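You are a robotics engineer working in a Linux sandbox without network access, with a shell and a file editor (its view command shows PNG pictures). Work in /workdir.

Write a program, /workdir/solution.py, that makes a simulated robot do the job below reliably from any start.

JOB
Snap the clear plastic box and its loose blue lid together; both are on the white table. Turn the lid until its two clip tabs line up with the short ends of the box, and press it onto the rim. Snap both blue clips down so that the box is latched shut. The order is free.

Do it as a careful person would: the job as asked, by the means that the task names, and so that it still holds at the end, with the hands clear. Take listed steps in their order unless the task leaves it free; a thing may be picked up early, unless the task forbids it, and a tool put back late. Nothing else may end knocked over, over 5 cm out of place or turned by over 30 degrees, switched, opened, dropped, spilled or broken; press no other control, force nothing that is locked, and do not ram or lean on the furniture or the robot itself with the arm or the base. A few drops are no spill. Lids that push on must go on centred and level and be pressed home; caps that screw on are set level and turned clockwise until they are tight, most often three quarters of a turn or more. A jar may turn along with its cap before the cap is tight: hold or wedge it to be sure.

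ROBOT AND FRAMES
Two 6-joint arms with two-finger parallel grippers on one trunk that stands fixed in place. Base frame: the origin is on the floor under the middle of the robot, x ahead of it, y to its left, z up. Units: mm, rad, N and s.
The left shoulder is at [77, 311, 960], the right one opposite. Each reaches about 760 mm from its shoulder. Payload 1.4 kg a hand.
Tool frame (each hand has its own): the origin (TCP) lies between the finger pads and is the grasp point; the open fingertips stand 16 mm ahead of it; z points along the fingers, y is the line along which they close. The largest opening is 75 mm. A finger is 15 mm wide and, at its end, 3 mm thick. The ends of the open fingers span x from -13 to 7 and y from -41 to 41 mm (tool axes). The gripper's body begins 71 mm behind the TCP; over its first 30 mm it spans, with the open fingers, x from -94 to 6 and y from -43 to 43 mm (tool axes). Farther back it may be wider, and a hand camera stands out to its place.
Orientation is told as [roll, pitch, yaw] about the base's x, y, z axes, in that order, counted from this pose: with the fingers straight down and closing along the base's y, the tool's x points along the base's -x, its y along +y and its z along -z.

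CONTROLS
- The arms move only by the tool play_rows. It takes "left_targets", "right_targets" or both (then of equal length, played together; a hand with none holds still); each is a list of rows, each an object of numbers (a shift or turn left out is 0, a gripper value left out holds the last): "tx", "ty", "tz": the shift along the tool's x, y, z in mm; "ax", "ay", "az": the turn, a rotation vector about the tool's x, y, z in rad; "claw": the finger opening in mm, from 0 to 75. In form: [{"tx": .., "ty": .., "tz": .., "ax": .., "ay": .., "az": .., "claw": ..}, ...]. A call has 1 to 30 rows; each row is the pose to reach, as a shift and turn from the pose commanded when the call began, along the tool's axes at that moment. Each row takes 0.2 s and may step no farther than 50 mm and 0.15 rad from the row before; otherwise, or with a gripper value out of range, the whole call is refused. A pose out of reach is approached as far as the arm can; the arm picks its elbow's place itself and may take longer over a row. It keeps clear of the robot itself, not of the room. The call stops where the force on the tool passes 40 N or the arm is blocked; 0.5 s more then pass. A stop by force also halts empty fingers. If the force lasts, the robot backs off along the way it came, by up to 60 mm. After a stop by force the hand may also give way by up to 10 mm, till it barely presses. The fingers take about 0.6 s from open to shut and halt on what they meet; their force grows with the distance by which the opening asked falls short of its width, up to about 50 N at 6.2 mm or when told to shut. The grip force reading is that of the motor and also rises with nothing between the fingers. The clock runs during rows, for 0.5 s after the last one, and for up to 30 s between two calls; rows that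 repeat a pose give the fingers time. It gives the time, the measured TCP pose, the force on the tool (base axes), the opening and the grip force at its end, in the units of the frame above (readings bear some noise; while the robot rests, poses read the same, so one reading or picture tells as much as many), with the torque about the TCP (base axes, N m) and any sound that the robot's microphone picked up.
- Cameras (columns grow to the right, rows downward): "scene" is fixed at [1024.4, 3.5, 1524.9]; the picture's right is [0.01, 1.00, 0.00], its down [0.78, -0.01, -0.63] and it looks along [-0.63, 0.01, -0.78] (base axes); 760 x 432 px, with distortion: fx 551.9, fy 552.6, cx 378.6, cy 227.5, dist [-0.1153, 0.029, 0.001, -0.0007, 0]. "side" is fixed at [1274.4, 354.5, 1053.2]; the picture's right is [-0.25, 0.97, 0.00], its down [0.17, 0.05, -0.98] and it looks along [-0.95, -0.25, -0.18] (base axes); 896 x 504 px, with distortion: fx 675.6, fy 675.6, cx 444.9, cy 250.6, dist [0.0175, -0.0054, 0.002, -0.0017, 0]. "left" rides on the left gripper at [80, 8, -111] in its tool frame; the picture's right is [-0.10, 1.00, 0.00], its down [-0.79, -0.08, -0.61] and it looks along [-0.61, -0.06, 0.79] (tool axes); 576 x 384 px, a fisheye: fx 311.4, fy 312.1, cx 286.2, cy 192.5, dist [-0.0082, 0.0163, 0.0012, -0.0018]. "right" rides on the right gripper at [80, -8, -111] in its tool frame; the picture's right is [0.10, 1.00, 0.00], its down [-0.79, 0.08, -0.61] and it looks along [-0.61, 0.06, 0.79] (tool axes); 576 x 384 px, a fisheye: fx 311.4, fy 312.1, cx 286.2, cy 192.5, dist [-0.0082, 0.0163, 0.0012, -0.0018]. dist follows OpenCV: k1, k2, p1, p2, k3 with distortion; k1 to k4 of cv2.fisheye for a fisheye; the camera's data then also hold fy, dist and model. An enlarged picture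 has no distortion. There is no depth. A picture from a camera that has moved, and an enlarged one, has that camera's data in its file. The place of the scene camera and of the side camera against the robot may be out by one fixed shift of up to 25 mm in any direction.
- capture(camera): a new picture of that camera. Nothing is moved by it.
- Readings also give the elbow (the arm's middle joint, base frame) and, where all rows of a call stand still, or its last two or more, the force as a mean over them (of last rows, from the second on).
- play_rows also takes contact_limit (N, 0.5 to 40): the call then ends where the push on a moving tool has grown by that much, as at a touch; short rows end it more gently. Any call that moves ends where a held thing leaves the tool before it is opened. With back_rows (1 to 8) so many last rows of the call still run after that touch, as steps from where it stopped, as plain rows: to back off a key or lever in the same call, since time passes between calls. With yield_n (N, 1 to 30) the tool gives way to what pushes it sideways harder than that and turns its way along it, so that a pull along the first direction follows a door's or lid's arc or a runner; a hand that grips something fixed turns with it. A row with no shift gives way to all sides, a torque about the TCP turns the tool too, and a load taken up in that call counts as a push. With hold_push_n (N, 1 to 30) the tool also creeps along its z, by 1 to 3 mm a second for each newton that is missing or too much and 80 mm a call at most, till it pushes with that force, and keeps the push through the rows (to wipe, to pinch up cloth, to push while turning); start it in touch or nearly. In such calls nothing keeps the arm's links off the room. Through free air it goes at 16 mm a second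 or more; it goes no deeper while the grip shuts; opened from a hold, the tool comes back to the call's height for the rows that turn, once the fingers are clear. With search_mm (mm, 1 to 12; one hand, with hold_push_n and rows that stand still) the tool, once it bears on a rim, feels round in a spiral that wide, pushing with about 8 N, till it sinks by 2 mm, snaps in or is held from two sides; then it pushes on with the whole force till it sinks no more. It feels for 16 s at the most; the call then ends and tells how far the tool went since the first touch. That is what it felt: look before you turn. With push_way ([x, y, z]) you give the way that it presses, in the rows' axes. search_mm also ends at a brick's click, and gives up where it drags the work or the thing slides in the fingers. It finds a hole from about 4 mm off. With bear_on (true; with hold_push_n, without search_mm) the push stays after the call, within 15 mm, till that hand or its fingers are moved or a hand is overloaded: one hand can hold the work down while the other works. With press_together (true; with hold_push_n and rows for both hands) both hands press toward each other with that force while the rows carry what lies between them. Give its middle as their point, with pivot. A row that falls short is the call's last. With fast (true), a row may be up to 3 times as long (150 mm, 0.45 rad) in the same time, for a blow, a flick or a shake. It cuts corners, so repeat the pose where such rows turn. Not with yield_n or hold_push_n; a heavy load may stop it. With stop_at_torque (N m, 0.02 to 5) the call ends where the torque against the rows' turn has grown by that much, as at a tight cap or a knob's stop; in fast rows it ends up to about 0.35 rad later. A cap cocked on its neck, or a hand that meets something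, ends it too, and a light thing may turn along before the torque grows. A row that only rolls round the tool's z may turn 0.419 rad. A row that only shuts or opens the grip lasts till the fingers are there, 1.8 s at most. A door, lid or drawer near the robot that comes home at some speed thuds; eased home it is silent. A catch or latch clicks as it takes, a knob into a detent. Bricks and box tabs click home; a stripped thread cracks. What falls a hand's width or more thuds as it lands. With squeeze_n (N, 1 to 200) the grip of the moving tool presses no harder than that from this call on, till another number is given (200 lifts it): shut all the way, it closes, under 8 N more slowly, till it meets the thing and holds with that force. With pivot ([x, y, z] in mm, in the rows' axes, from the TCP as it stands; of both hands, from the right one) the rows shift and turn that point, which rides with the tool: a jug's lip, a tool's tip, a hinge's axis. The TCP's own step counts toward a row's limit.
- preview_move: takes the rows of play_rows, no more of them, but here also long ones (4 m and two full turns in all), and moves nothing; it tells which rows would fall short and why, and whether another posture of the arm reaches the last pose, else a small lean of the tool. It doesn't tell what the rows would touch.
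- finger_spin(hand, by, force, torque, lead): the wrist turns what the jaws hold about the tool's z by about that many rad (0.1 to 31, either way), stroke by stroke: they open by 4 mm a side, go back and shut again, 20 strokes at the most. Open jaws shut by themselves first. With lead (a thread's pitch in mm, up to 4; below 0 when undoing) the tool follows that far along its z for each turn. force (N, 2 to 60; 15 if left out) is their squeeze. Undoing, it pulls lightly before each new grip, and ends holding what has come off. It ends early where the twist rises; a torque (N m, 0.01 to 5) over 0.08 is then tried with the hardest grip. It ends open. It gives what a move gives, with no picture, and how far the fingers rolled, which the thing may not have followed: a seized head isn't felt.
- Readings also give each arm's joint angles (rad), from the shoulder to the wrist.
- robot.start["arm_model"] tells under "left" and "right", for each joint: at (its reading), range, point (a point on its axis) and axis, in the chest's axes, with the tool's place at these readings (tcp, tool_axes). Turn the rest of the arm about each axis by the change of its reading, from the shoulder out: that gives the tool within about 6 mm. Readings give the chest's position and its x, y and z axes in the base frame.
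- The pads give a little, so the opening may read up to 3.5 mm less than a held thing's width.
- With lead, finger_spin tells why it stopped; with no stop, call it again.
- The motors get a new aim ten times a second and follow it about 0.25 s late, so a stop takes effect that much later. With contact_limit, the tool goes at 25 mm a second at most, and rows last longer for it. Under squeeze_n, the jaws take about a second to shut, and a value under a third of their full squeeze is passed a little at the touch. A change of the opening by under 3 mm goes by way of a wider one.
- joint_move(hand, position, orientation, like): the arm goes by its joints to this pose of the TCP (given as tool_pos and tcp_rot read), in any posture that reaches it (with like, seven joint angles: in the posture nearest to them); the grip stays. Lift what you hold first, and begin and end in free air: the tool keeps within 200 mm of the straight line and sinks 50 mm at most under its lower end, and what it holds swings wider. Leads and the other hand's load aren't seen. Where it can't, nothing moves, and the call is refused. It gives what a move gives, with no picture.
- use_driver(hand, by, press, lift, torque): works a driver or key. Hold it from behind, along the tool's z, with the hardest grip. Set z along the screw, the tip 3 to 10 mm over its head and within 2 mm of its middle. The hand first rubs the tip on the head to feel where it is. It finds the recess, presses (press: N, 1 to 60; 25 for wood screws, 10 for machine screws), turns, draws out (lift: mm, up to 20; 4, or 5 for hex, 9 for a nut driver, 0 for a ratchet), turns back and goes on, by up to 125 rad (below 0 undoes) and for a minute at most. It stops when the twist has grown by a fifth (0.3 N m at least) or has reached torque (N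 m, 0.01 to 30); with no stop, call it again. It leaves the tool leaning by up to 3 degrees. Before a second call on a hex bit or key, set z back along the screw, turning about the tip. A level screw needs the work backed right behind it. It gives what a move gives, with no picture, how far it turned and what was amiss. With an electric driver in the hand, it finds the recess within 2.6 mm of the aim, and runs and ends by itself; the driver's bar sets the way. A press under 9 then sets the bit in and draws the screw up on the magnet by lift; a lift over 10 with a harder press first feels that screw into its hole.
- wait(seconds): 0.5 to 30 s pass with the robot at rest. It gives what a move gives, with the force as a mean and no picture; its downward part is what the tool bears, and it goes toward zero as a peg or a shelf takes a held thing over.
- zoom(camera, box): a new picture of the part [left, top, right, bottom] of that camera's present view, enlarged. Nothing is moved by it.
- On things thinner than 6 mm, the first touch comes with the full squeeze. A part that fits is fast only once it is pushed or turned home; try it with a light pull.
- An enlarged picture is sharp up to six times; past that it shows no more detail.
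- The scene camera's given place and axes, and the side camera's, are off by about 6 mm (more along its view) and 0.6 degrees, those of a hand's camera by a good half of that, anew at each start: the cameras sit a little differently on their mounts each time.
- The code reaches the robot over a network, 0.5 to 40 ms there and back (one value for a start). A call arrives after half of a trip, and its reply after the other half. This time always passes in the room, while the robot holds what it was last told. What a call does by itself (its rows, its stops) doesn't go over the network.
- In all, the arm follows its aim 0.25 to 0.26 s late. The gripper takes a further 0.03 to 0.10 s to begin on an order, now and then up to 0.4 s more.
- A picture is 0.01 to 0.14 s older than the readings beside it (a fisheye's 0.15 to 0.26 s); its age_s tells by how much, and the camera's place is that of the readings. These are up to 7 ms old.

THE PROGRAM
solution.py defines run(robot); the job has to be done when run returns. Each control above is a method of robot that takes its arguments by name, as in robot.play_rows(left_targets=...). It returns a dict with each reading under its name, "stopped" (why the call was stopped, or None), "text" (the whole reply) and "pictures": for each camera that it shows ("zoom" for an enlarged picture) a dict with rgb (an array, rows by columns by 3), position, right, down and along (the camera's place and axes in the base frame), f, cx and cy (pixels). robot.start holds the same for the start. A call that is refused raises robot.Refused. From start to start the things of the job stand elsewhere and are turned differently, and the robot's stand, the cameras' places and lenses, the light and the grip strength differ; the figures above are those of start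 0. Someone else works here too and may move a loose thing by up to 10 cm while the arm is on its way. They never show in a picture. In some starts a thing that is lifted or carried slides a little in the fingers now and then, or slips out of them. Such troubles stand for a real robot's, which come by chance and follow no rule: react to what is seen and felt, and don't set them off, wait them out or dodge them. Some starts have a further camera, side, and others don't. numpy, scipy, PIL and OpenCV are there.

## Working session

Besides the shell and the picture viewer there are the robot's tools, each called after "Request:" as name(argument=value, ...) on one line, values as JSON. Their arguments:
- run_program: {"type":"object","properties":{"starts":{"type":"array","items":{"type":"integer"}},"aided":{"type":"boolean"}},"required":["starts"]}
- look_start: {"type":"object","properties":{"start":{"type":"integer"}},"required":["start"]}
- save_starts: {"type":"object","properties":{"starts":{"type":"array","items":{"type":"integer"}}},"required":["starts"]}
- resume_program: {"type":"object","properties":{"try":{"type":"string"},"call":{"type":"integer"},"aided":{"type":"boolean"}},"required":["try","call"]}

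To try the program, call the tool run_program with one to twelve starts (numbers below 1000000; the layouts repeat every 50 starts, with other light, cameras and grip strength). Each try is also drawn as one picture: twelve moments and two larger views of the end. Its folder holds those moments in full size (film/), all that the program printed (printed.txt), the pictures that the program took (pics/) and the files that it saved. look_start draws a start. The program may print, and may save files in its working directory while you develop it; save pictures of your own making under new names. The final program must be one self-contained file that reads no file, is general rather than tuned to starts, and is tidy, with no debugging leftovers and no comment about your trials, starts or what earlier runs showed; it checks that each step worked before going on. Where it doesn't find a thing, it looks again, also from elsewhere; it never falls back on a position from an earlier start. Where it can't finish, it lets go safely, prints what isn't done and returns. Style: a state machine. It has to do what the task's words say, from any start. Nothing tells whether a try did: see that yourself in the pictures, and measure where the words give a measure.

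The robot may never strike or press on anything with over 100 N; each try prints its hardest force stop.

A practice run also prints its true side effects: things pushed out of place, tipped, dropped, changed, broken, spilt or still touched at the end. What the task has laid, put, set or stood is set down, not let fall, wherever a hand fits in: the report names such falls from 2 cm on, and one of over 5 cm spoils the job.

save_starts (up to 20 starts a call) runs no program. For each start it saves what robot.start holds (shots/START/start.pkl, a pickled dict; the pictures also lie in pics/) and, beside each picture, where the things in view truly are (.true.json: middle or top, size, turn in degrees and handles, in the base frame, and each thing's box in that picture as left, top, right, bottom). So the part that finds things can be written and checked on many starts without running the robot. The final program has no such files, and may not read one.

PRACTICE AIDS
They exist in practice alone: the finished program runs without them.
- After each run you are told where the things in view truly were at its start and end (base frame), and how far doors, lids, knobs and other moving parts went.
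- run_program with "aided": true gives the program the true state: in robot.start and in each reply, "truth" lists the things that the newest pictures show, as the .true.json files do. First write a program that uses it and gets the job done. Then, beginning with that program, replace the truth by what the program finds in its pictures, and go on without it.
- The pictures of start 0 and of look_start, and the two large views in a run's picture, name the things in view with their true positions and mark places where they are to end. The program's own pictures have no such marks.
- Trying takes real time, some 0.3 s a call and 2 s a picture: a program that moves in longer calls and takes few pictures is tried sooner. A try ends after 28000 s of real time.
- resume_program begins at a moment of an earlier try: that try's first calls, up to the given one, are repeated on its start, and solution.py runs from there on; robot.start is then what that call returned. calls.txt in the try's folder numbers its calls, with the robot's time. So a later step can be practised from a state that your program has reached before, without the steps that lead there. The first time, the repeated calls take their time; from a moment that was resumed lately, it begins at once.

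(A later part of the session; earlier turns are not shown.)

```bash
cd /workdir; cat src/c_arms.py; cat dev/hooks.py
```

```text
# ---------------------------------------------------------------- arms

FINGERS_DOWN = np.diag([-1.0, 1.0, -1.0])
FRICTION_LAG = np.array([0.003, 0.012, 0.009, 0.005, 0.006, 0.006])
# A nearly straight elbow or wrist makes the joints' friction read as a large force.
JOINT_MARGINS = np.array([[0.05, 0.05, 0.65, 0.05, 0.3, 0.05], [-0.05, -0.05, -0.2, -0.05, -0.3, -0.05]])
STIFFNESS = np.array([80e3, 80e3, 80e3, 10e3, 10e3, 10e3])
JOINT_LEVERS = np.array([700, 700, 550, 300, 300, 300])
ARM_LENGTH = 570.0
ROWS_PER_CALL = 30
FINGERTIP = 15.0


def tool_pose(point, yaw, lean=0.0, roll=0.0):
    """The tool with its fingertips on the point: at a yaw, rolled about its x, leant about its y."""
    R = rot(UP * yaw) @ FINGERS_DOWN @ rot([roll, 0, 0]) @ rot([0, lean, 0])
    return Pose(R, np.asarray(point, float) - FINGERTIP * R[:, 2])


class Arm:
    """One arm: its kinematics, its readings and the estimated errors of these."""

    def __init__(self, name, start):
        self.name = name
        model = start["arm_model"][name]
        chest = Pose(np.array(start["chest axes"]).T, start["chest position"])
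        self.used = [i for i, axis in enumerate(model["axis"]) if any(axis)]
        self.at = np.array(model["at"])[self.used]
        self.limits = np.array(model["range"])[self.used].T + JOINT_MARGINS
        self.points = chest @ np.array(model["point"])[self.used]
        self.axes = np.array(model["axis"])[self.used] @ chest.R.T
        self.axes /= np.linalg.norm(self.axes, axis=1, keepdims=True)
        tool = chest @ Pose(np.array(model["tool_axes"]).T, model["tcp"])
        self.tool = Pose(Rotation.from_matrix(tool.R).as_matrix(), tool.p)
        self.ahead = self.at * [0, 1, 1, 1, 1, 0]
        self.hand_length = np.linalg.norm(self.tool.p - self.points[3])
        self.errors = np.zeros(15)
        self.read(start)
        self.aim = self.command = self.q

    def read(self, reply):
        turn = Rotation.from_euler("xyz", reply[self.name + "_tcp_rot"]).as_matrix()
        self.reading = Pose(turn @ FINGERS_DOWN, reply[self.name + "_tool_pos"])
        seed = np.array(reply[self.name + "_joint angles"])[self.used]
        self.q = self.inverse(self.reading, seed, limited=False)[0]
        self.opening = reply[self.name + "_gripper_width"]
        self.force = np.array(reply[self.name + "_force"])

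    def chain(self, q):
        R, p, axes, points = np.eye(3), np.zeros(3), [], []
        for axis, point, angle in zip(self.axes, self.points, q - self.at):
            axes.append(R @ axis)
            points.append(R @ point + p)
            R = R @ rot(axis * angle)
            p = points[-1] - R @ point
        return Pose(R, p) @ self.tool, np.array(axes), np.array(points)

    def forward(self, q):
        return self.chain(q)[0]

    def inverse(self, goal, q, limited=True, offset=0.0):
        """Joint readings that bring the tool nearest to the goal, and the miss in mm."""
        weights = np.array([1, 1, 1, 200, 200, 200])
        low, high = self.limits if limited else (-np.inf, np.inf)
        best, miss, damping = q, np.inf, 16.0
        for _ in range(30):
            pose, axes, points = self.chain(q + offset)
            trial = pose.step_to(goal) * weights
            gain = miss - np.linalg.norm(trial)
            if gain > 0:
                best, error, miss, damping = q, trial, np.linalg.norm(trial), max(damping / 4, 4)
                jacobian = np.vstack([np.cross(axes, pose.p - points).T, 200 * axes.T])
                wish = jacobian.T @ error
                jacobian *= ~((q <= low) & (wish < 0) | (q >= high) & (wish > 0))
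            else:
                damping *= 16
            if miss < 0.03 or abs(gain) < 0.002 * miss < np.inf:
                break
            step = jacobian.T @ np.linalg.solve(jacobian @ jacobian.T + damping * np.eye(6), error)
            q = np.clip(best + step * min(1, 0.5 / max(np.abs(step).max(), 1e-9)), low, high)
        return best, miss

    def shift(self, errors):
        """The error of the tool's place that doesn't depend on the posture."""
        return errors[6:9] + self.forward(self.ahead).p - self.forward(self.ahead + errors[:6]).p

    def true_pose(self, q=None, errors=None):
        q = self.q if q is None else q
        errors = self.errors if errors is None else errors
        return self.forward(q + errors[:6]).moved(self.shift(errors))

    def solve(self, goal, seed=None):
        """Joint readings at which the tool truly has the goal's pose, and the miss in mm."""
        seed = self.q if seed is None else seed
        return self.inverse(goal.moved(-self.shift(self.errors)), seed, offset=self.errors[:6])

    def slack(self, q):
        """How far the joints are from their limits."""
        return min((q - self.limits[0]).min(), (self.limits[1] - q).min())

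    def is_too_far(self, pose):
        """A quick test that rules out poses whose wrist lies well beyond the arm's length."""
        wrist = pose.p - self.hand_length * pose.R[:, 2]
        return np.linalg.norm(wrist - self.points[0] - 40 * UP) > ARM_LENGTH

    def reachable(self, pose):
        """The pose, drawn toward the shoulder until the arm can take it."""
        inward = (self.points[0] - pose.p) * [1, 1, 0]
        for share in np.linspace(0, 0.4, 14):
            q, miss = self.solve(pose.moved(share * inward))
            if miss < 1:
                break
        return q

    def line(self, goal, count, start=None):
        """Joint readings along a straight line of the tool, from the start or from its last aim."""
        path = [self.aim if start is None else start]
        origin = self.true_pose(path[0])
        step = origin.step_to(goal)
        for share in np.arange(1, count + 1) / count:
            path.append(self.solve(origin.moved(share * step[:3], share * step[3:]), path[-1])[0])
        return path[1:]

    def deflection(self, q, force):
        """By how much the soft joints must be led for the fingertips to push with that force."""
        pose, axes, points = self.chain(q)
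        return np.cross(axes, pose @ (UP * FINGERTIP) - points) @ force / STIFFNESS

    def correction(self, q):
        """The command that takes the joints from where they have stuck to q."""
        error, lag = q - self.q, self.command - self.q
        onward = np.where(lag * error > 0, self.command + error, q + 0.7 * FRICTION_LAG * np.sign(error))
        return np.where(np.abs(error) < 0.12 * FRICTION_LAG, q + 0.5 * lag, onward)

    def rows(self, commands, opening):
        origin = self.forward(self.command).inv()
        rows = []
        for q in commands:
            step = origin @ self.forward(q)
            row = dict(zip(("tx", "ty", "tz", "ax", "ay", "az"), map(float, np.r_[step.p, rotvec(step.R)])))
            rows.append(row if opening is None else {**row, "claw": float(opening)})
        return rows


class Blocked(Exception):
    """A move was stopped or fell short."""


class Crowded(Blocked):
    """A move fell short because the other arm was in the way."""


class Hands:
    """Moves the two arms and keeps their readings and the sounds that were heard."""

    def __init__(self, robot):
        self.robot = robot
        self.left, self.right = self.arms = Arm("left", robot.start), Arm("right", robot.start)
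        self.sounds = []

    def take(self, reply):
        for arm in self.arms:
            arm.read(reply)
        self.sounds += re.findall(r"\w+", str(reply.get("heard") or ""))
        return reply

    def pause(self):
        self.take(self.robot.wait(seconds=0.5))

    def swing(self, arm, q):
        """A move by the joints, after which the arm's commanded pose is known exactly."""
        pose = arm.forward(q)
        angles = Rotation.from_matrix(pose.R @ FINGERS_DOWN).as_euler("xyz")
        self.take(self.robot.joint_move(hand=arm.name, position=pose.p.tolist(), orientation=angles.tolist()))
        arm.aim = arm.command = q

    def play(self, commands, opening=None, step=40.0, **options):
        """Plays each arm's list of joint commands, in rows of at most that many mm."""
        arms = list(commands)
        corners = np.array([[arm.command] + list(commands[arm]) for arm in arms]).swapaxes(0, 1)
        rows = []
        for before, after in zip(corners, corners[1:]):
            count = 1 + int(max(np.abs(b - a) @ JOINT_LEVERS for a, b in zip(before, after)) / step)
            rows += [before + (after - before) * (k + 1) / count for k in range(count)]
        for first in range(0, len(rows), ROWS_PER_CALL):
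            part = np.array(rows[first:first + ROWS_PER_CALL]).swapaxes(0, 1)
            targets = {arm.name + "_targets": arm.rows(own, opening) for arm, own in zip(arms, part)}
            reply = self.take(self.robot.play_rows(**targets, **options))
            for arm, own in zip(arms, part):
                arm.command = own[-1]
            if reply["stopped"] or "out of reach" in reply["text"]:
                for arm in arms:
                    arm.aim = arm.command = arm.q
                if "meet the other arm" in reply["text"]:
                    raise Crowded("the other arm was in the way")
                raise Blocked(reply["stopped"] or "a pose was out of reach")

    def follow(self, paths, opening=None, step=40.0, forces=None):
        """Follows each arm's joint path, leading the joints by their friction and by a force to push with."""
        commands = {}
        for arm, path in paths.items():
            motion = np.diff([arm.aim] + list(path), axis=0)
            lead = 0.8 * FRICTION_LAG * np.tanh(motion / (0.02 * np.abs(motion).max(1, keepdims=True) + 1e-4))
            if forces:
                lead += np.outer(np.arange(1, len(path) + 1) / len(path), arm.deflection(path[-1], forces[arm]))
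            commands[arm] = np.clip(path + lead, *(arm.limits + [[-0.04], [0.04]]))
            arm.aim = path[-1]
        self.play(commands, opening, step)

    def glide(self, goals, opening=None, step=20.0, forces=None):
        """Takes each arm's tool to its goal in a straight line."""
        ways = [arm.true_pose(arm.aim).step_to(goal) for arm, goal in goals.items()]
        count = 1 + int(max(np.linalg.norm(way * [1, 1, 1, 200, 200, 200]) for way in ways) / step)
        self.follow({arm: arm.line(goal, count) for arm, goal in goals.items()}, opening, forces=forces)

    def settle(self, arm, goal, tries=4, tolerance=(1.0, 1.5)):
        """Works the tool onto the goal, against the joints' friction."""
        arm.aim = arm.solve(goal)[0]
        for _ in range(tries):
            miss = arm.true_pose().p - goal.p
            if np.linalg.norm(miss[:2]) < tolerance[0] and abs(miss[2]) < tolerance[1]:
                break
            self.play({arm: [arm.correction(arm.aim)] * 2})

    def relax(self, arm):
        """Takes the push off the tool."""
        arm.aim = arm.q
        self.play({arm: [arm.q] * 2}, step=15.0)

    def grip(self, arm, opening, **options):
        self.play({arm: [arm.command] * 2}, opening, **options)



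# ======== dev hooks
import pickle,time as _time
np.set_printoptions(precision=1,suppress=True,linewidth=200)
def log(*a):
    with open('log.txt','a') as f: print(*a,file=f)
TRUTH={}; NOW=[0,0]
class Spy:
    def __init__(s,r): s.r=r; s.start=r.start; s.Refused=r.Refused
    def __getattr__(s,n):
        f=getattr(s.r,n)
        def g(**k):
            r=f(**k); NOW[1]+=1
            if 'time' in r: NOW[0]=r['time']
            if n in('zoom','capture'):
                for t in r.get('truth',[]): TRUTH[t['name']]=t
            ex=[l for l in r['text'].split('\n') if not l.startswith(('left_','right_','time','chest')) and 'joints allow' not in l]
            ex=[l for l in ex if not l.startswith('stops so far')]
            if ex and n not in('zoom','capture'): log('   TEXT',NOW,ex)
            return r
        return g
def desc(p): return f'{p.p} y{p.yaw/DEG:.1f} t{p.tilt/DEG:.1f}'
def truth_line():
    return ' | '.join(f"{t['name'][:6]} {t['centre'][:2]} y{t['yaw']} t{t['tilt']} {t['foot_top_z']}" if 'yaw' in t else f"{t['name'][:1]} {t['now']}" for t in sorted(TRUTH.values(),key=lambda t:t['name']) if 'lid' in t['name'])
_look,_sight,_absorb=Eyes.look,Eyes.sight,World.absorb
NOTE=[]
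REC=[]; PICS={}; _find=find
def find(shape,view,expected,spread,radius=0.,*a,**k):
    g=_find(shape,view,expected,spread,radius,*a,**k)
    if not hasattr(view,'key'):
        view.key=len(PICS); PICS[view.key]=(view.camera,{**view.data,'rgb':cv2.imencode('.png',view.data['rgb'])[1].tobytes()})
    P=lambda p:(p.R,p.p)
    REC.append(dict(now=tuple(NOW),pic=view.key,shape='box' if not shape.blue else 'any',cam=P(view.pose),expected=P(expected),spread=spread,radius=radius,pose=P(g.pose),support=g.support,purity=g.purity,truth=dict(TRUTH),est={n:P(JOB[0].world.pose(n)) for n in JOB[0].world.anchors}))
    return g
JOB=[]
def sight(s,name,view,doubt=0.,radius=0.):
    g=_sight(s,name,view,doubt,radius); NOTE.append(f"{name[0]}{'*' if radius else '+' if doubt else ''}:{view.camera[:2]} {g.support:.2f}/{g.purity:.2f}"); return g
def absorb(s,name,view,g):
    ok=_absorb(s,name,view,g); NOTE.append('ok' if ok else '!'); return ok
def look(s,*names):
    NOTE.clear(); TRUTH.clear(); t=_time.process_time(); seen=_look(s,*names)
    log(f'  look {NOW} {sorted(seen)} {_time.process_time()-t:.1f}s',' '.join(NOTE))
    log('     est',' | '.join(n+' '+desc(s.world.pose(n)) for n in('lid','box') if n in s.world.anchors))
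    if TRUTH: log('     TRUE',truth_line())
    return seen
Eyes.look,Eyes.sight,World.absorb=look,sight,absorb
def traced(cls,name,after=None):
    f=getattr(cls,name)
    def g(s,*a,**k):
        if after is None: log(name.upper(),NOW)
        r=f(s,*a,**k)
        if after: after(s,r,*a,**k)
        return r
    g.__name__=name; setattr(cls,name,g)
for n in list(Job.LIMITS)+['finish','give_up']: traced(Job,n)
traced(Hands,'grip',lambda s,r,arm,o,**k: log(f'  grip {arm.name} {o} -> {arm.opening} tip {arm.true_pose()@(UP*15)} F {arm.force}'))
traced(Eyes,'shows_clips_shut',lambda s,r: log('  clips',r))
_take=Job.take_hold
def take_hold(s):
    m=s.move; t=m.start@m.tipping@m.grip
    log('  move',m.name,m.arm.name,'->',desc(m.goal),'tip',m.grip@(UP*15),'z',t.R[:,2]*10,f'tipping {m.tipping.tilt/DEG:.0f}')
    return _take(s)
Job.take_hold=take_hold
def run(robot):
    job=Job(Spy(robot)); JOB.append(job)
    try: job.run()
    finally:
        pickle.dump((REC,PICS),open('rec.pkl','wb'))
        for a in job.hands.arms: log('errors',a.name,a.errors[:6]/DEG,a.errors[6:12],a.errors[12:]/DEG)
        print(' '.join(f'{k[:4]}{v}' for k,v in job.visits.items() if k not in('begin','finish')))
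```

```bash
cd /workdir; cat src/a_geometry.py src/b_vision.py
```

```text
"""Puts the blue lid on the clear box, presses it home and snaps both clips down.

The box is first set down where both hands reach its ends. One hand then hooks the lid over its rim,
lowers it and presses on it, and both hands fold the clips down together. After each step the robot
looks again and chooses the next one from what it sees, so a slip or a moved thing just adds steps.
The state machine is the class Job at the end. Units are mm, rad and N, in the base frame.
"""

import collections
import itertools
import re

import cv2
import numpy as np
from scipy.ndimage import gaussian_filter1d, maximum_filter1d
from scipy.spatial.transform import Rotation

TABLE_Z = 750.0
UP = np.array([0.0, 0.0, 1.0])
DEG = np.pi / 180


# ---------------------------------------------------------------- geometry

def rot(vector):
    return cv2.Rodrigues(np.array(vector, float))[0]


def rotvec(matrix):
    return Rotation.from_matrix(matrix).as_rotvec()


def unit(vector):
    return vector / np.linalg.norm(vector)


class Pose:
    """A rigid frame: its axes (the columns of R) and its origin p."""

    def __init__(self, R=None, p=(0, 0, 0)):
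        self.R = np.eye(3) if R is None else np.array(R, float)
        self.p = np.array(p, float)

    @staticmethod
    def flat(x, y, yaw, z=TABLE_Z):
        return Pose(rot(UP * yaw), (x, y, z))

    def __matmul__(self, other):
        if isinstance(other, Pose):
            return Pose(self.R @ other.R, self.R @ other.p + self.p)
        return np.asarray(other, float) @ self.R.T + self.p

    def inv(self):
        return Pose(self.R.T, -self.R.T @ self.p)

    def moved(self, shift=(0, 0, 0), turn=(0, 0, 0)):
        """Shifted, and turned about its own origin, along the outer axes."""
        return Pose(rot(turn) @ self.R, self.p + shift)

    def step_to(self, other):
        """The shift and the turn, as six numbers, with which moved() gives other."""
        return np.r_[other.p - self.p, rotvec(other.R @ self.R.T)]

    def half_turned(self):
        return Pose(self.R * [-1, -1, 1], self.p)

    @property
    def yaw(self):
        return np.arctan2(self.R[1, 0], self.R[0, 0])

    @property
    def tilt(self):
        return np.arccos(np.clip(self.R[2, 2], -1, 1))


# ---------------------------------------------------------------- shapes
# Both things have x along their length, z up and the origin under their middle.

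def ring(half_x, half_y, radius, z):
    """The corners of a rounded rectangle, counter-clockwise."""
    angle = (np.linspace(0, 90, 6) + 90 * np.arange(4)[:, None]) * DEG
    sign = np.array([[1, 1], [-1, 1], [-1, -1], [1, -1]])
    x = sign[:, :1] * (half_x - radius) + radius * np.cos(angle)
    y = sign[:, 1:] * (half_y - radius) + radius * np.sin(angle)
    return np.c_[x.ravel(), y.ravel(), np.full(x.size, z)]


class Shape:
    """Convex parts that make up an outline, and two rings for the coarse search.

    Screens are parts of uncertain form: they hide the outline but add nothing to it."""

    def __init__(self, parts, upper, lower, blue, screens=()):
        self.parts, self.upper, self.lower, self.blue = parts + list(screens), upper, lower, blue
        self.certain = len(parts)
        self.points = np.vstack(self.parts)


HINGE_X, HINGE_Z = 80.4, 18.0
CLIP_OPEN = 98.6 * DEG
CLIP_HALF_WIDTH = 22.0
CLIP_PLATES = (((-0.9, 7.8), (-0.3, 1.5)), ((5.6, 7.8), (-21.5, 1.5)),
               ((-0.9, 12.9), (-24.6, -21.5)), ((-0.9, 1.6), (-21.5, -15.0)))


def clip_point(end, angle, out, up, y=0.0):
    """A point of the clip at that end (+1 or -1), given from its hinge as when shut."""
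    c, s = np.cos(angle), np.sin(angle)
    return np.array([end * (HINGE_X + out * c - up * s), y, HINGE_Z + out * s + up * c])


def clip_parts(end, angle):
    return [np.array([clip_point(end, angle, out, up, y) for out in outs for up in ups
                      for y in (-CLIP_HALF_WIDTH, CLIP_HALF_WIDTH)])
            for outs, ups in CLIP_PLATES]


def lid_shape():
    """The lid's body, with screens over all that its clips can sweep."""
    upper, lower = ring(84.75, 48.7, 29.35, 14.8), ring(84.85, 48.8, 29.45, 0)
    body = np.vstack([lower, upper, ring(83.1, 47.05, 27.7, 16.5), ring(80.8, 44.7, 25.4, 16.95)])
    sweeps = [np.vstack([part * [1, 1.06, 1] for share in (0, 0.5, 1) for part in clip_parts(end, share * CLIP_OPEN)])
              for end in (1, -1)]
    return Shape([body], upper, lower, blue=True, screens=sweeps)


def box_shape():
    upper, lower = ring(81.35, 45.25, 25.95, 59.15), ring(70.35, 34.4, 21.2, 0)
    flange = np.vstack([ring(81.35, 45.25, 25.95, 54.95), upper, ring(78.5, 42.4, 23.1, 61.25)])
    walls = np.vstack([ring(77.1, 41.3, 23.2, 54.95), ring(72.5, 36.45, 21.85, 3.25), lower])
    return Shape([flange, walls], upper, lower, blue=False)


LID = lid_shape()
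SHAPES = {"lid": LID, "box": box_shape()}


# ---------------------------------------------------------------- pictures

def sample(image, pixels):
    pixels = pixels.astype(np.float32)
    return cv2.remap(image, pixels[..., 0], pixels[..., 1], cv2.INTER_LINEAR,
                     borderMode=cv2.BORDER_REPLICATE)


class View:
    """A picture with its camera. Colours are scaled so that the table is white."""

    def __init__(self, camera, picture):
        self.camera, self.data = camera, picture
        self.f = picture["f"]
        self.height, self.width = picture["rgb"].shape[:2]
        axes = np.array([picture["right"], picture["down"], picture["along"]], float).T
        self.pose = self.given = Pose(Rotation.from_matrix(axes).as_matrix(), picture["position"])
        rgb = picture["rgb"].astype(np.float32) + 4
        some = rgb[::4, ::4].reshape(-1, 3)
        light = some[some[:, 0] >= np.percentile(some[:, 0], 75)]
        self.rgb = rgb / np.median(light, axis=0)

    def project(self, points):
        local = (points - self.pose.p) @ self.pose.R
        x, y, z = local[..., 0], local[..., 1], local[..., 2]
        model, k = self.data.get("model"), self.data.get("dist")
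        if model == "fisheye":
            r = np.hypot(x, y) + 1e-9
            t = np.arctan2(r, z)
            t2 = np.minimum(t * t, 2.5)
            scale = t * (1 + t2 * (k[0] + t2 * (k[1] + t2 * (k[2] + t2 * k[3])))) / r
            x, y = x * scale, y * scale
        else:
            x, y = x / np.maximum(z, 1), y / np.maximum(z, 1)
            if model is not None:
                r2 = np.minimum(x * x + y * y, 2)
                scale = 1 + r2 * (k[0] + r2 * (k[1] + r2 * k[4]))
                x, y = (x * scale + 2 * k[2] * x * y + k[3] * (r2 + 2 * x * x),
                        y * scale + 2 * k[3] * x * y + k[2] * (r2 + 2 * y * y))
        return np.stack([self.data["cx"] + self.f * x,
                         self.data["cy"] + self.data.get("fy", self.f) * y], -1)

    def shows(self, pixels, margin=3):
        return ((pixels > margin) & (pixels < np.array([self.width, self.height]) - 1 - margin)).all(-1)

    def px_per_mm(self, point):
        return self.f / np.linalg.norm(point - self.pose.p)


FAINT_BLUE = 0.19


def blueness(rgb):
    return np.log(rgb[..., 2] / rgb[..., 0])


def silhouette(view, pose, parts):
    mask = np.zeros((view.height, view.width), np.uint8)
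    for part in parts:
        pixels = np.clip(view.project(pose @ part), -5000, 5000)
        cv2.fillConvexPoly(mask, cv2.convexHull(np.round(pixels).astype(np.int32)), 1)
    return mask > 0


def clip_votes(view, lid, end, angles):
    """For each angle, the area in mm^2 of blue that the clip would cover there, less that of white."""
    blue = blueness(view.rgb) > 0.4
    votes = 1.0 * blue - (~blue & (view.rgb[..., 0] > 0.45))
    votes[silhouette(view, lid, LID.parts[:LID.certain])] = 0
    covered = [votes[silhouette(view, lid, clip_parts(end, angle))].sum() for angle in angles]
    return np.array(covered) / view.px_per_mm(lid.p) ** 2


# ---------------------------------------------------------------- outline fit

def outline(shape, pose, view):
    """Points of the shape that lie on its outline, with their outward normals in the picture."""
    pixels = view.project(pose @ shape.points)
    rays = (pose @ shape.points - view.pose.p) @ rot_towards(pose.p - view.pose.p)
    flat = 1000 * rays[:, :2] / np.maximum(rays[:, 2:], 1)
    spacing = max(3.0, 1.5 * view.px_per_mm(pose.p))
    hulls, first = [], 0
    for part in shape.parts:
        own = flat[first:first + len(part)].astype(np.float32)
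        hulls.append(first + cv2.convexHull(own, returnPoints=False)[:, 0])
        first += len(part)
    a, b = np.concatenate(hulls), np.concatenate([np.roll(h, -1) for h in hulls])
    owner = np.repeat(np.arange(len(hulls)), [len(h) for h in hulls])
    count = np.minimum(np.linalg.norm(pixels[a] - pixels[b], axis=1) / spacing + 0.5, 200).astype(int)
    share = np.concatenate([(np.arange(n) + 0.5) / max(n, 1) for n in count])[:, None]
    a, b, owner = (np.repeat(v, count) for v in (a, b, owner))
    along = shape.points[b] - shape.points[a]
    points = shape.points[a] + share * along
    rays = (pose @ points - view.pose.p) @ rot_towards(pose.p - view.pose.p)
    clearance = 700 / np.linalg.norm(pose.p - view.pose.p)
    beside = 1000 * rays[:, :2] / np.maximum(rays[:, 2:], 1) + clearance * outward(flat[b] - flat[a])
    at = view.project(pose @ points)
    keep = view.shows(at) & (owner < shape.certain)
    for index, hull in enumerate(hulls):
        sides = outward(flat[np.roll(hull, -1)] - flat[hull])
        covered = (beside @ sides.T - (flat[hull] * sides).sum(1)).max(1) < 0
        keep &= ~covered | (owner == index)
    normals = outward(view.project(pose @ (points + 0.01 * along)) - at)
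    return points[keep], normals[keep]


def rot_towards(direction):
    z = direction / np.linalg.norm(direction)
    x = np.cross([0.6, 0.0, 0.8], z)
    x /= np.linalg.norm(x)
    return np.c_[x, np.cross(z, x), z]


def outward(along):
    return along[:, ::-1] * [1, -1] / (np.linalg.norm(along, axis=1, keepdims=True) + 1e-12)


def edge_offsets(view, blue, pixels, normals, reach, px_per_mm):
    """How far along each normal the thing's edge lies (px), and where one was found."""
    beyond = 0 if blue else int(16 * px_per_mm)
    offsets = np.arange(-int(2 * reach) - 7, int(2 * reach) + 8 + beyond) / 2
    line = pixels[:, None] + offsets[None, :, None] * normals[:, None]
    sideways = (normals[:, ::-1] * [-1, 1])[:, None]
    profile = np.mean([sample(view.rgb, line + s * sideways) for s in (-2, -1, 0, 1, 2)], axis=0)
    inner, outer = np.roll(profile, 5, axis=1), np.roll(profile, -5, axis=1)
    rise = 2 * gaussian_filter1d(profile[..., 0], 1.6, axis=1, order=1)
    if blue:
        plausible = (blueness(inner) > 0.33) & (blueness(inner) - blueness(outer) > 0.25)
        strength = np.minimum(rise / 0.05, 1) * (plausible & (outer[..., 0] > 0.3))
    else:
        strength = np.clip(rise / profile[..., 0] / 0.02, 0, 1)
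        strength *= (inner[..., 0] > 0.62 * outer[..., 0]) & (outer[..., 0] > 0.4)
        strength *= np.maximum(blueness(inner), blueness(outer)) < FAINT_BLUE
        ahead = maximum_filter1d(strength, beyond + 1, axis=1, origin=-((beyond + 1) // 2))
        strength = strength * (1 - 0.5 * np.roll(ahead, -6, axis=1))
    peak = (rise >= np.roll(rise, 1, axis=1)) & (rise > np.roll(rise, -1, axis=1))
    score = strength * peak * np.exp(-0.5 * (offsets / reach) ** 2) * (np.abs(offsets) <= reach)
    best, rows = np.clip(score.argmax(1), 1, len(offsets) - 2), np.arange(len(pixels))
    before, top, after = rise[rows, best - 1], rise[rows, best], rise[rows, best + 1]
    fine = np.clip(0.25 * (before - after) / np.minimum(before - 2 * top + after, -1e-9), -0.5, 0.5)
    return offsets[best] + fine, score[rows, best] > 0.15


def hidden(view, blue, pixels, normals):
    """Which outline points lie behind a hand or overlap the other thing."""
    beside = sample(view.rgb, pixels[:, None] + np.array([-3.0, 3.0])[:, None] * normals[:, None])
    dark, tint = beside[..., 0] < 0.4, blueness(beside)
    if not blue:
        return (dark | (tint > FAINT_BLUE)).any(1)
    veiled = (tint[:, 0] > FAINT_BLUE) & (tint[:, 0] < 0.55) & (tint[:, 1] > 0.04)
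    return (dark & (tint < 0.3)).any(1) | veiled


class Sighting:
    """A fitted pose with its covariance (shift, turn).

    The support is the share of the whole outline that lies on an edge in the picture,
    the purity that of the part which is in sight."""

    def __init__(self, pose, covariance=None, support=0.0, purity=0.0):
        self.pose, self.covariance, self.support, self.purity = pose, covariance, support, purity
        self.is_fair = support > 0.22 and purity > 0.75
        self.is_plain = support > 0.36 and purity > 0.84


WEAK_PRIOR = np.diag(1 / np.array([50, 50, 50, 0.3, 0.3, 0.3]) ** 2)


def fit(shape, view, guess, spread, reach_mm=(7, 5, 4, 3, 2, 1.5, 1, 1)):
    """Pulls the shape's outline onto the picture's edges, from a guess with that covariance."""
    pose, prior = guess, np.linalg.inv(spread)
    nudges = np.diag([0.1] * 3 + [0.001] * 3)
    for reach in reach_mm:
        points, normals = outline(shape, pose, view)
        if len(points) < 20:
            return Sighting(guess)
        scale = view.px_per_mm(pose.p)
        reach = max(2.0, reach * scale)
        pixels = view.project(pose @ points)
        offsets, found = edge_offsets(view, shape.blue, pixels, normals, reach, scale)
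        slope = np.array([((view.project(pose.moved(n[:3], n[3:]) @ points) - pixels) * normals).sum(1)
                          / n.sum() for n in nudges]).T
        step, pull = np.zeros(6), prior @ pose.step_to(guess)
        for width in reach * np.array([1, 0.7, 0.5, 0.35, 0.25, 0.25]):
            weight = found / (1 + ((offsets - slope @ step) / width) ** 2) ** 2 / (2 * width) ** 2
            information = slope.T @ (weight[:, None] * slope)
            step = np.linalg.solve(information + prior, slope.T @ (weight * offsets) + pull)
        pose = pose.moved(step[:3], step[3:])
    misses = offsets - slope @ step
    agrees = found & (np.abs(misses) < max(0.8, 0.4 * scale))
    in_sight = agrees | ~hidden(view, shape.blue, pixels, normals)
    covariance = np.linalg.inv(information + WEAK_PRIOR)
    step = covariance @ slope.T @ (weight * misses)
    return Sighting(pose.moved(step[:3], step[3:]), covariance,
                    agrees.sum() / outline_count(shape, pose, view), agrees.sum() / max(in_sight.sum(), 1))


def outline_count(shape, pose, view):
    """The number of outline points that the thing would have if it were wholly in the picture."""
    hull = cv2.convexHull(view.project(pose @ shape.points).astype(np.float32))
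    return max(60.0, cv2.arcLength(hull, True) / max(3.0, 1.5 * view.px_per_mm(pose.p)))


# ---------------------------------------------------------------- coarse search

CELL = 2.5
DIRECTIONS = 24


def edge_maps(view, blue, plane, steps, z):
    """For each direction, how much each cell of a plane looks like an edge facing that way."""
    grid = np.stack(np.broadcast_arrays(steps[:, None], steps[None, :], z), -1)
    pixels = view.project(plane @ grid)
    blur = max(0.5, 0.8 * view.px_per_mm(plane.p))
    rgb = sample(cv2.GaussianBlur(view.rgb, (0, 0), blur), pixels)
    if blue:
        level, full = -np.clip(blueness(rgb), 0.25, 0.6), 0.06
    else:
        level, full = np.log(rgb[..., 0]) - 0.5 * np.log(rgb[..., 2]), 0.008
    gx, gy = np.gradient(level)
    size = np.hypot(gx, gy) + 1e-9
    weight = np.minimum(size / full, 1) * view.shows(pixels)
    if not blue:
        weight *= (size < 12 * full) * (cv2.erode(rgb[..., 0], np.ones((3, 3))) > 0.35)
    angles = np.arange(DIRECTIONS) * 2 * np.pi / DIRECTIONS
    to_camera = plane.inv() @ view.pose.p - grid
    maps, facing = [], []
    for c, s in zip(np.cos(angles), np.sin(angles)):
        agreement = np.maximum((gx * c + gy * s) / size, 0) ** 6
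        maps.append(cv2.dilate((weight * agreement).astype(np.float32), np.ones((3, 3))))
        facing.append(to_camera[..., 0] * c + to_camera[..., 1] * s > (0 if blue else 0.17) * to_camera[..., 2])
    return np.array(maps), np.array(facing)


def ring_samples(points):
    """Points spread along a ring, the direction in which each faces, and the length it stands for."""
    a, b = points[:, :2], np.roll(points[:, :2], -1, axis=0)
    count = np.tile([1, 1, 1, 1, 1, 7, 1, 1, 1, 1, 1, 3], 2)
    share = np.concatenate([(np.arange(n) + 0.5) / n for n in count])[:, None]
    length = np.repeat(np.linalg.norm(b - a, axis=1) / count, count)
    a, b = np.repeat(a, count, axis=0), np.repeat(b, count, axis=0)
    normal = outward(b - a)
    return a + share * (b - a), np.arctan2(normal[:, 1], normal[:, 0]), length / length.sum()


def search(shape, view, plane, radius, yaw_range, count):
    """The poses in a plane, near its origin and its yaw, whose outlines match best."""
    pad, half = int(100 / CELL), int(radius / CELL)
    steps, size = np.arange(-half - pad, half + pad + 1) * CELL, 2 * half + 1
    yaws = np.arange(-12, 12) * 7.5 * DEG
    yaws = yaws[np.abs(yaws) <= yaw_range]
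    scores = np.zeros((len(yaws), size, size), np.float32)
    for points, near_side in ((shape.upper, False), (shape.lower, True)):
        maps, facing = edge_maps(view, shape.blue, plane, steps, points[0, 2])
        maps *= facing == near_side
        spots, faces, lengths = ring_samples(points)
        for score, yaw in zip(scores, yaws):
            cells = np.round(spots @ rot(UP * yaw)[:2, :2].T / CELL).astype(int) + pad
            bins = np.round((faces + yaw) / (2 * np.pi) * DIRECTIONS).astype(int) % DIRECTIONS
            for (i, j), k, length in zip(cells, bins, lengths):
                score += np.float32(length) * maps[k, i:i + size, j:j + size]
    best = []
    for _ in range(count):
        k, i, j = np.unravel_index(scores.argmax(), scores.shape)
        best.append((scores[k, i, j], plane @ Pose.flat(steps[pad + i], steps[pad + j], yaws[k], 0)))
        scores[max(k - 1, 0):k + 2, max(i - 2, 0):i + 3, max(j - 2, 0):j + 3] = 0
    return best


LEAST_SPREAD = np.diag(np.array([3, 3, 2, 1 * DEG, 1 * DEG, 3 * DEG]) ** 2)


def find(shape, view, expected, spread, radius=0.0):
    """The best sighting round a pose with that covariance, or, turned any way, within the radius."""
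    sigma = np.sqrt(np.diag(spread))
    yaw_range = np.pi if radius else 3 * sigma[5] + 4 * DEG
    radius = max(radius, min(2 * sigma[:2].max(), 80) + 10)
    weights = np.array([0, 0, 1 / 25, 1 / (3 * DEG), 1 / (3 * DEG), 0])
    values, vectors = np.linalg.eigh(spread * np.outer(weights, weights))
    doubt = spread @ (weights * vectors[:, -1]) / values[-1]
    most = int(min(2.2 * np.sqrt(values[-1]), 4))
    planes = [expected.moved(k * doubt[:3], k * doubt[3:]) for k in range(-most, most + 1)]
    candidates = sorted((c for plane in planes for c in search(shape, view, plane, radius, yaw_range, 4)),
                        key=lambda c: -c[0])
    sightings = [fit(shape, view, pose, spread + LEAST_SPREAD) for _, pose in candidates[:4 if radius > 25 else 1]]
    sightings.append(fit(shape, view, expected, spread + LEAST_SPREAD / 4, (3, 2, 1.5, 1, 1)))
    return max(sightings, key=lambda sighting: sighting.support * sighting.purity)


def distances_from_blue(view, point):
    """How many mm each pixel lies from anything blue, and little where a hand or the picture's edge may hide it."""
    others = (blueness(view.rgb) < 0.33).astype(np.uint8)
    distances = cv2.distanceTransform(others, cv2.DIST_L2, 3) / view.px_per_mm(point)
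    most = np.where(view.rgb[..., 0] < 0.3, 4, 25)
    most[[0, -1]] = most[:, [0, -1]] = 4
    return np.minimum(distances, most).astype(np.float32)


def cover_blue(views, middle, extent, count=4000):
    """The lid's pose, at any slant and within that extent of the middle, in which it covers blue in all the views.

    A swarm of poses is narrowed down on the best ones."""
    random = np.random.default_rng(0)
    points = np.vstack([LID.lower[::2], LID.upper[1::2], LID.upper[::6] / 2]
                       + [clip_parts(end, CLIP_OPEN)[2][2:6] for end in (1, -1)])
    maps = [distances_from_blue(view, middle) for view in views]
    places = middle + random.uniform(-1, 1, (count, 3)) * extent
    turns = Rotation.from_rotvec(random.uniform(0, np.pi, (count, 1)) * UP)
    for size in np.geomspace(1.2, 0.02, 28):
        steps = size * random.normal(size=(count, 6))
        steps[::8] = 0
        places = middle + np.clip(places + 25 * steps[:, :3] - middle, -extent, extent)
        turns = Rotation.from_rotvec(0.4 * steps[:, 3:]) * turns
        axes = turns.as_matrix()
        placed = points @ axes.swapaxes(1, 2) + places[:, None]
        misses = np.mean([sample(map_, view.project(placed)).mean(1) for view, map_ in zip(views, maps)], axis=0)
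        misses += 0.1 * np.maximum(TABLE_Z - placed[..., 2].min(1), 0) + 10 * (axes[:, 2, 2] < 0)
        parents = np.repeat(np.argsort(misses)[:count // 8], 8)
        places, turns = places[parents], turns[parents]
    return Pose(turns[0].as_matrix(), places[0])
```

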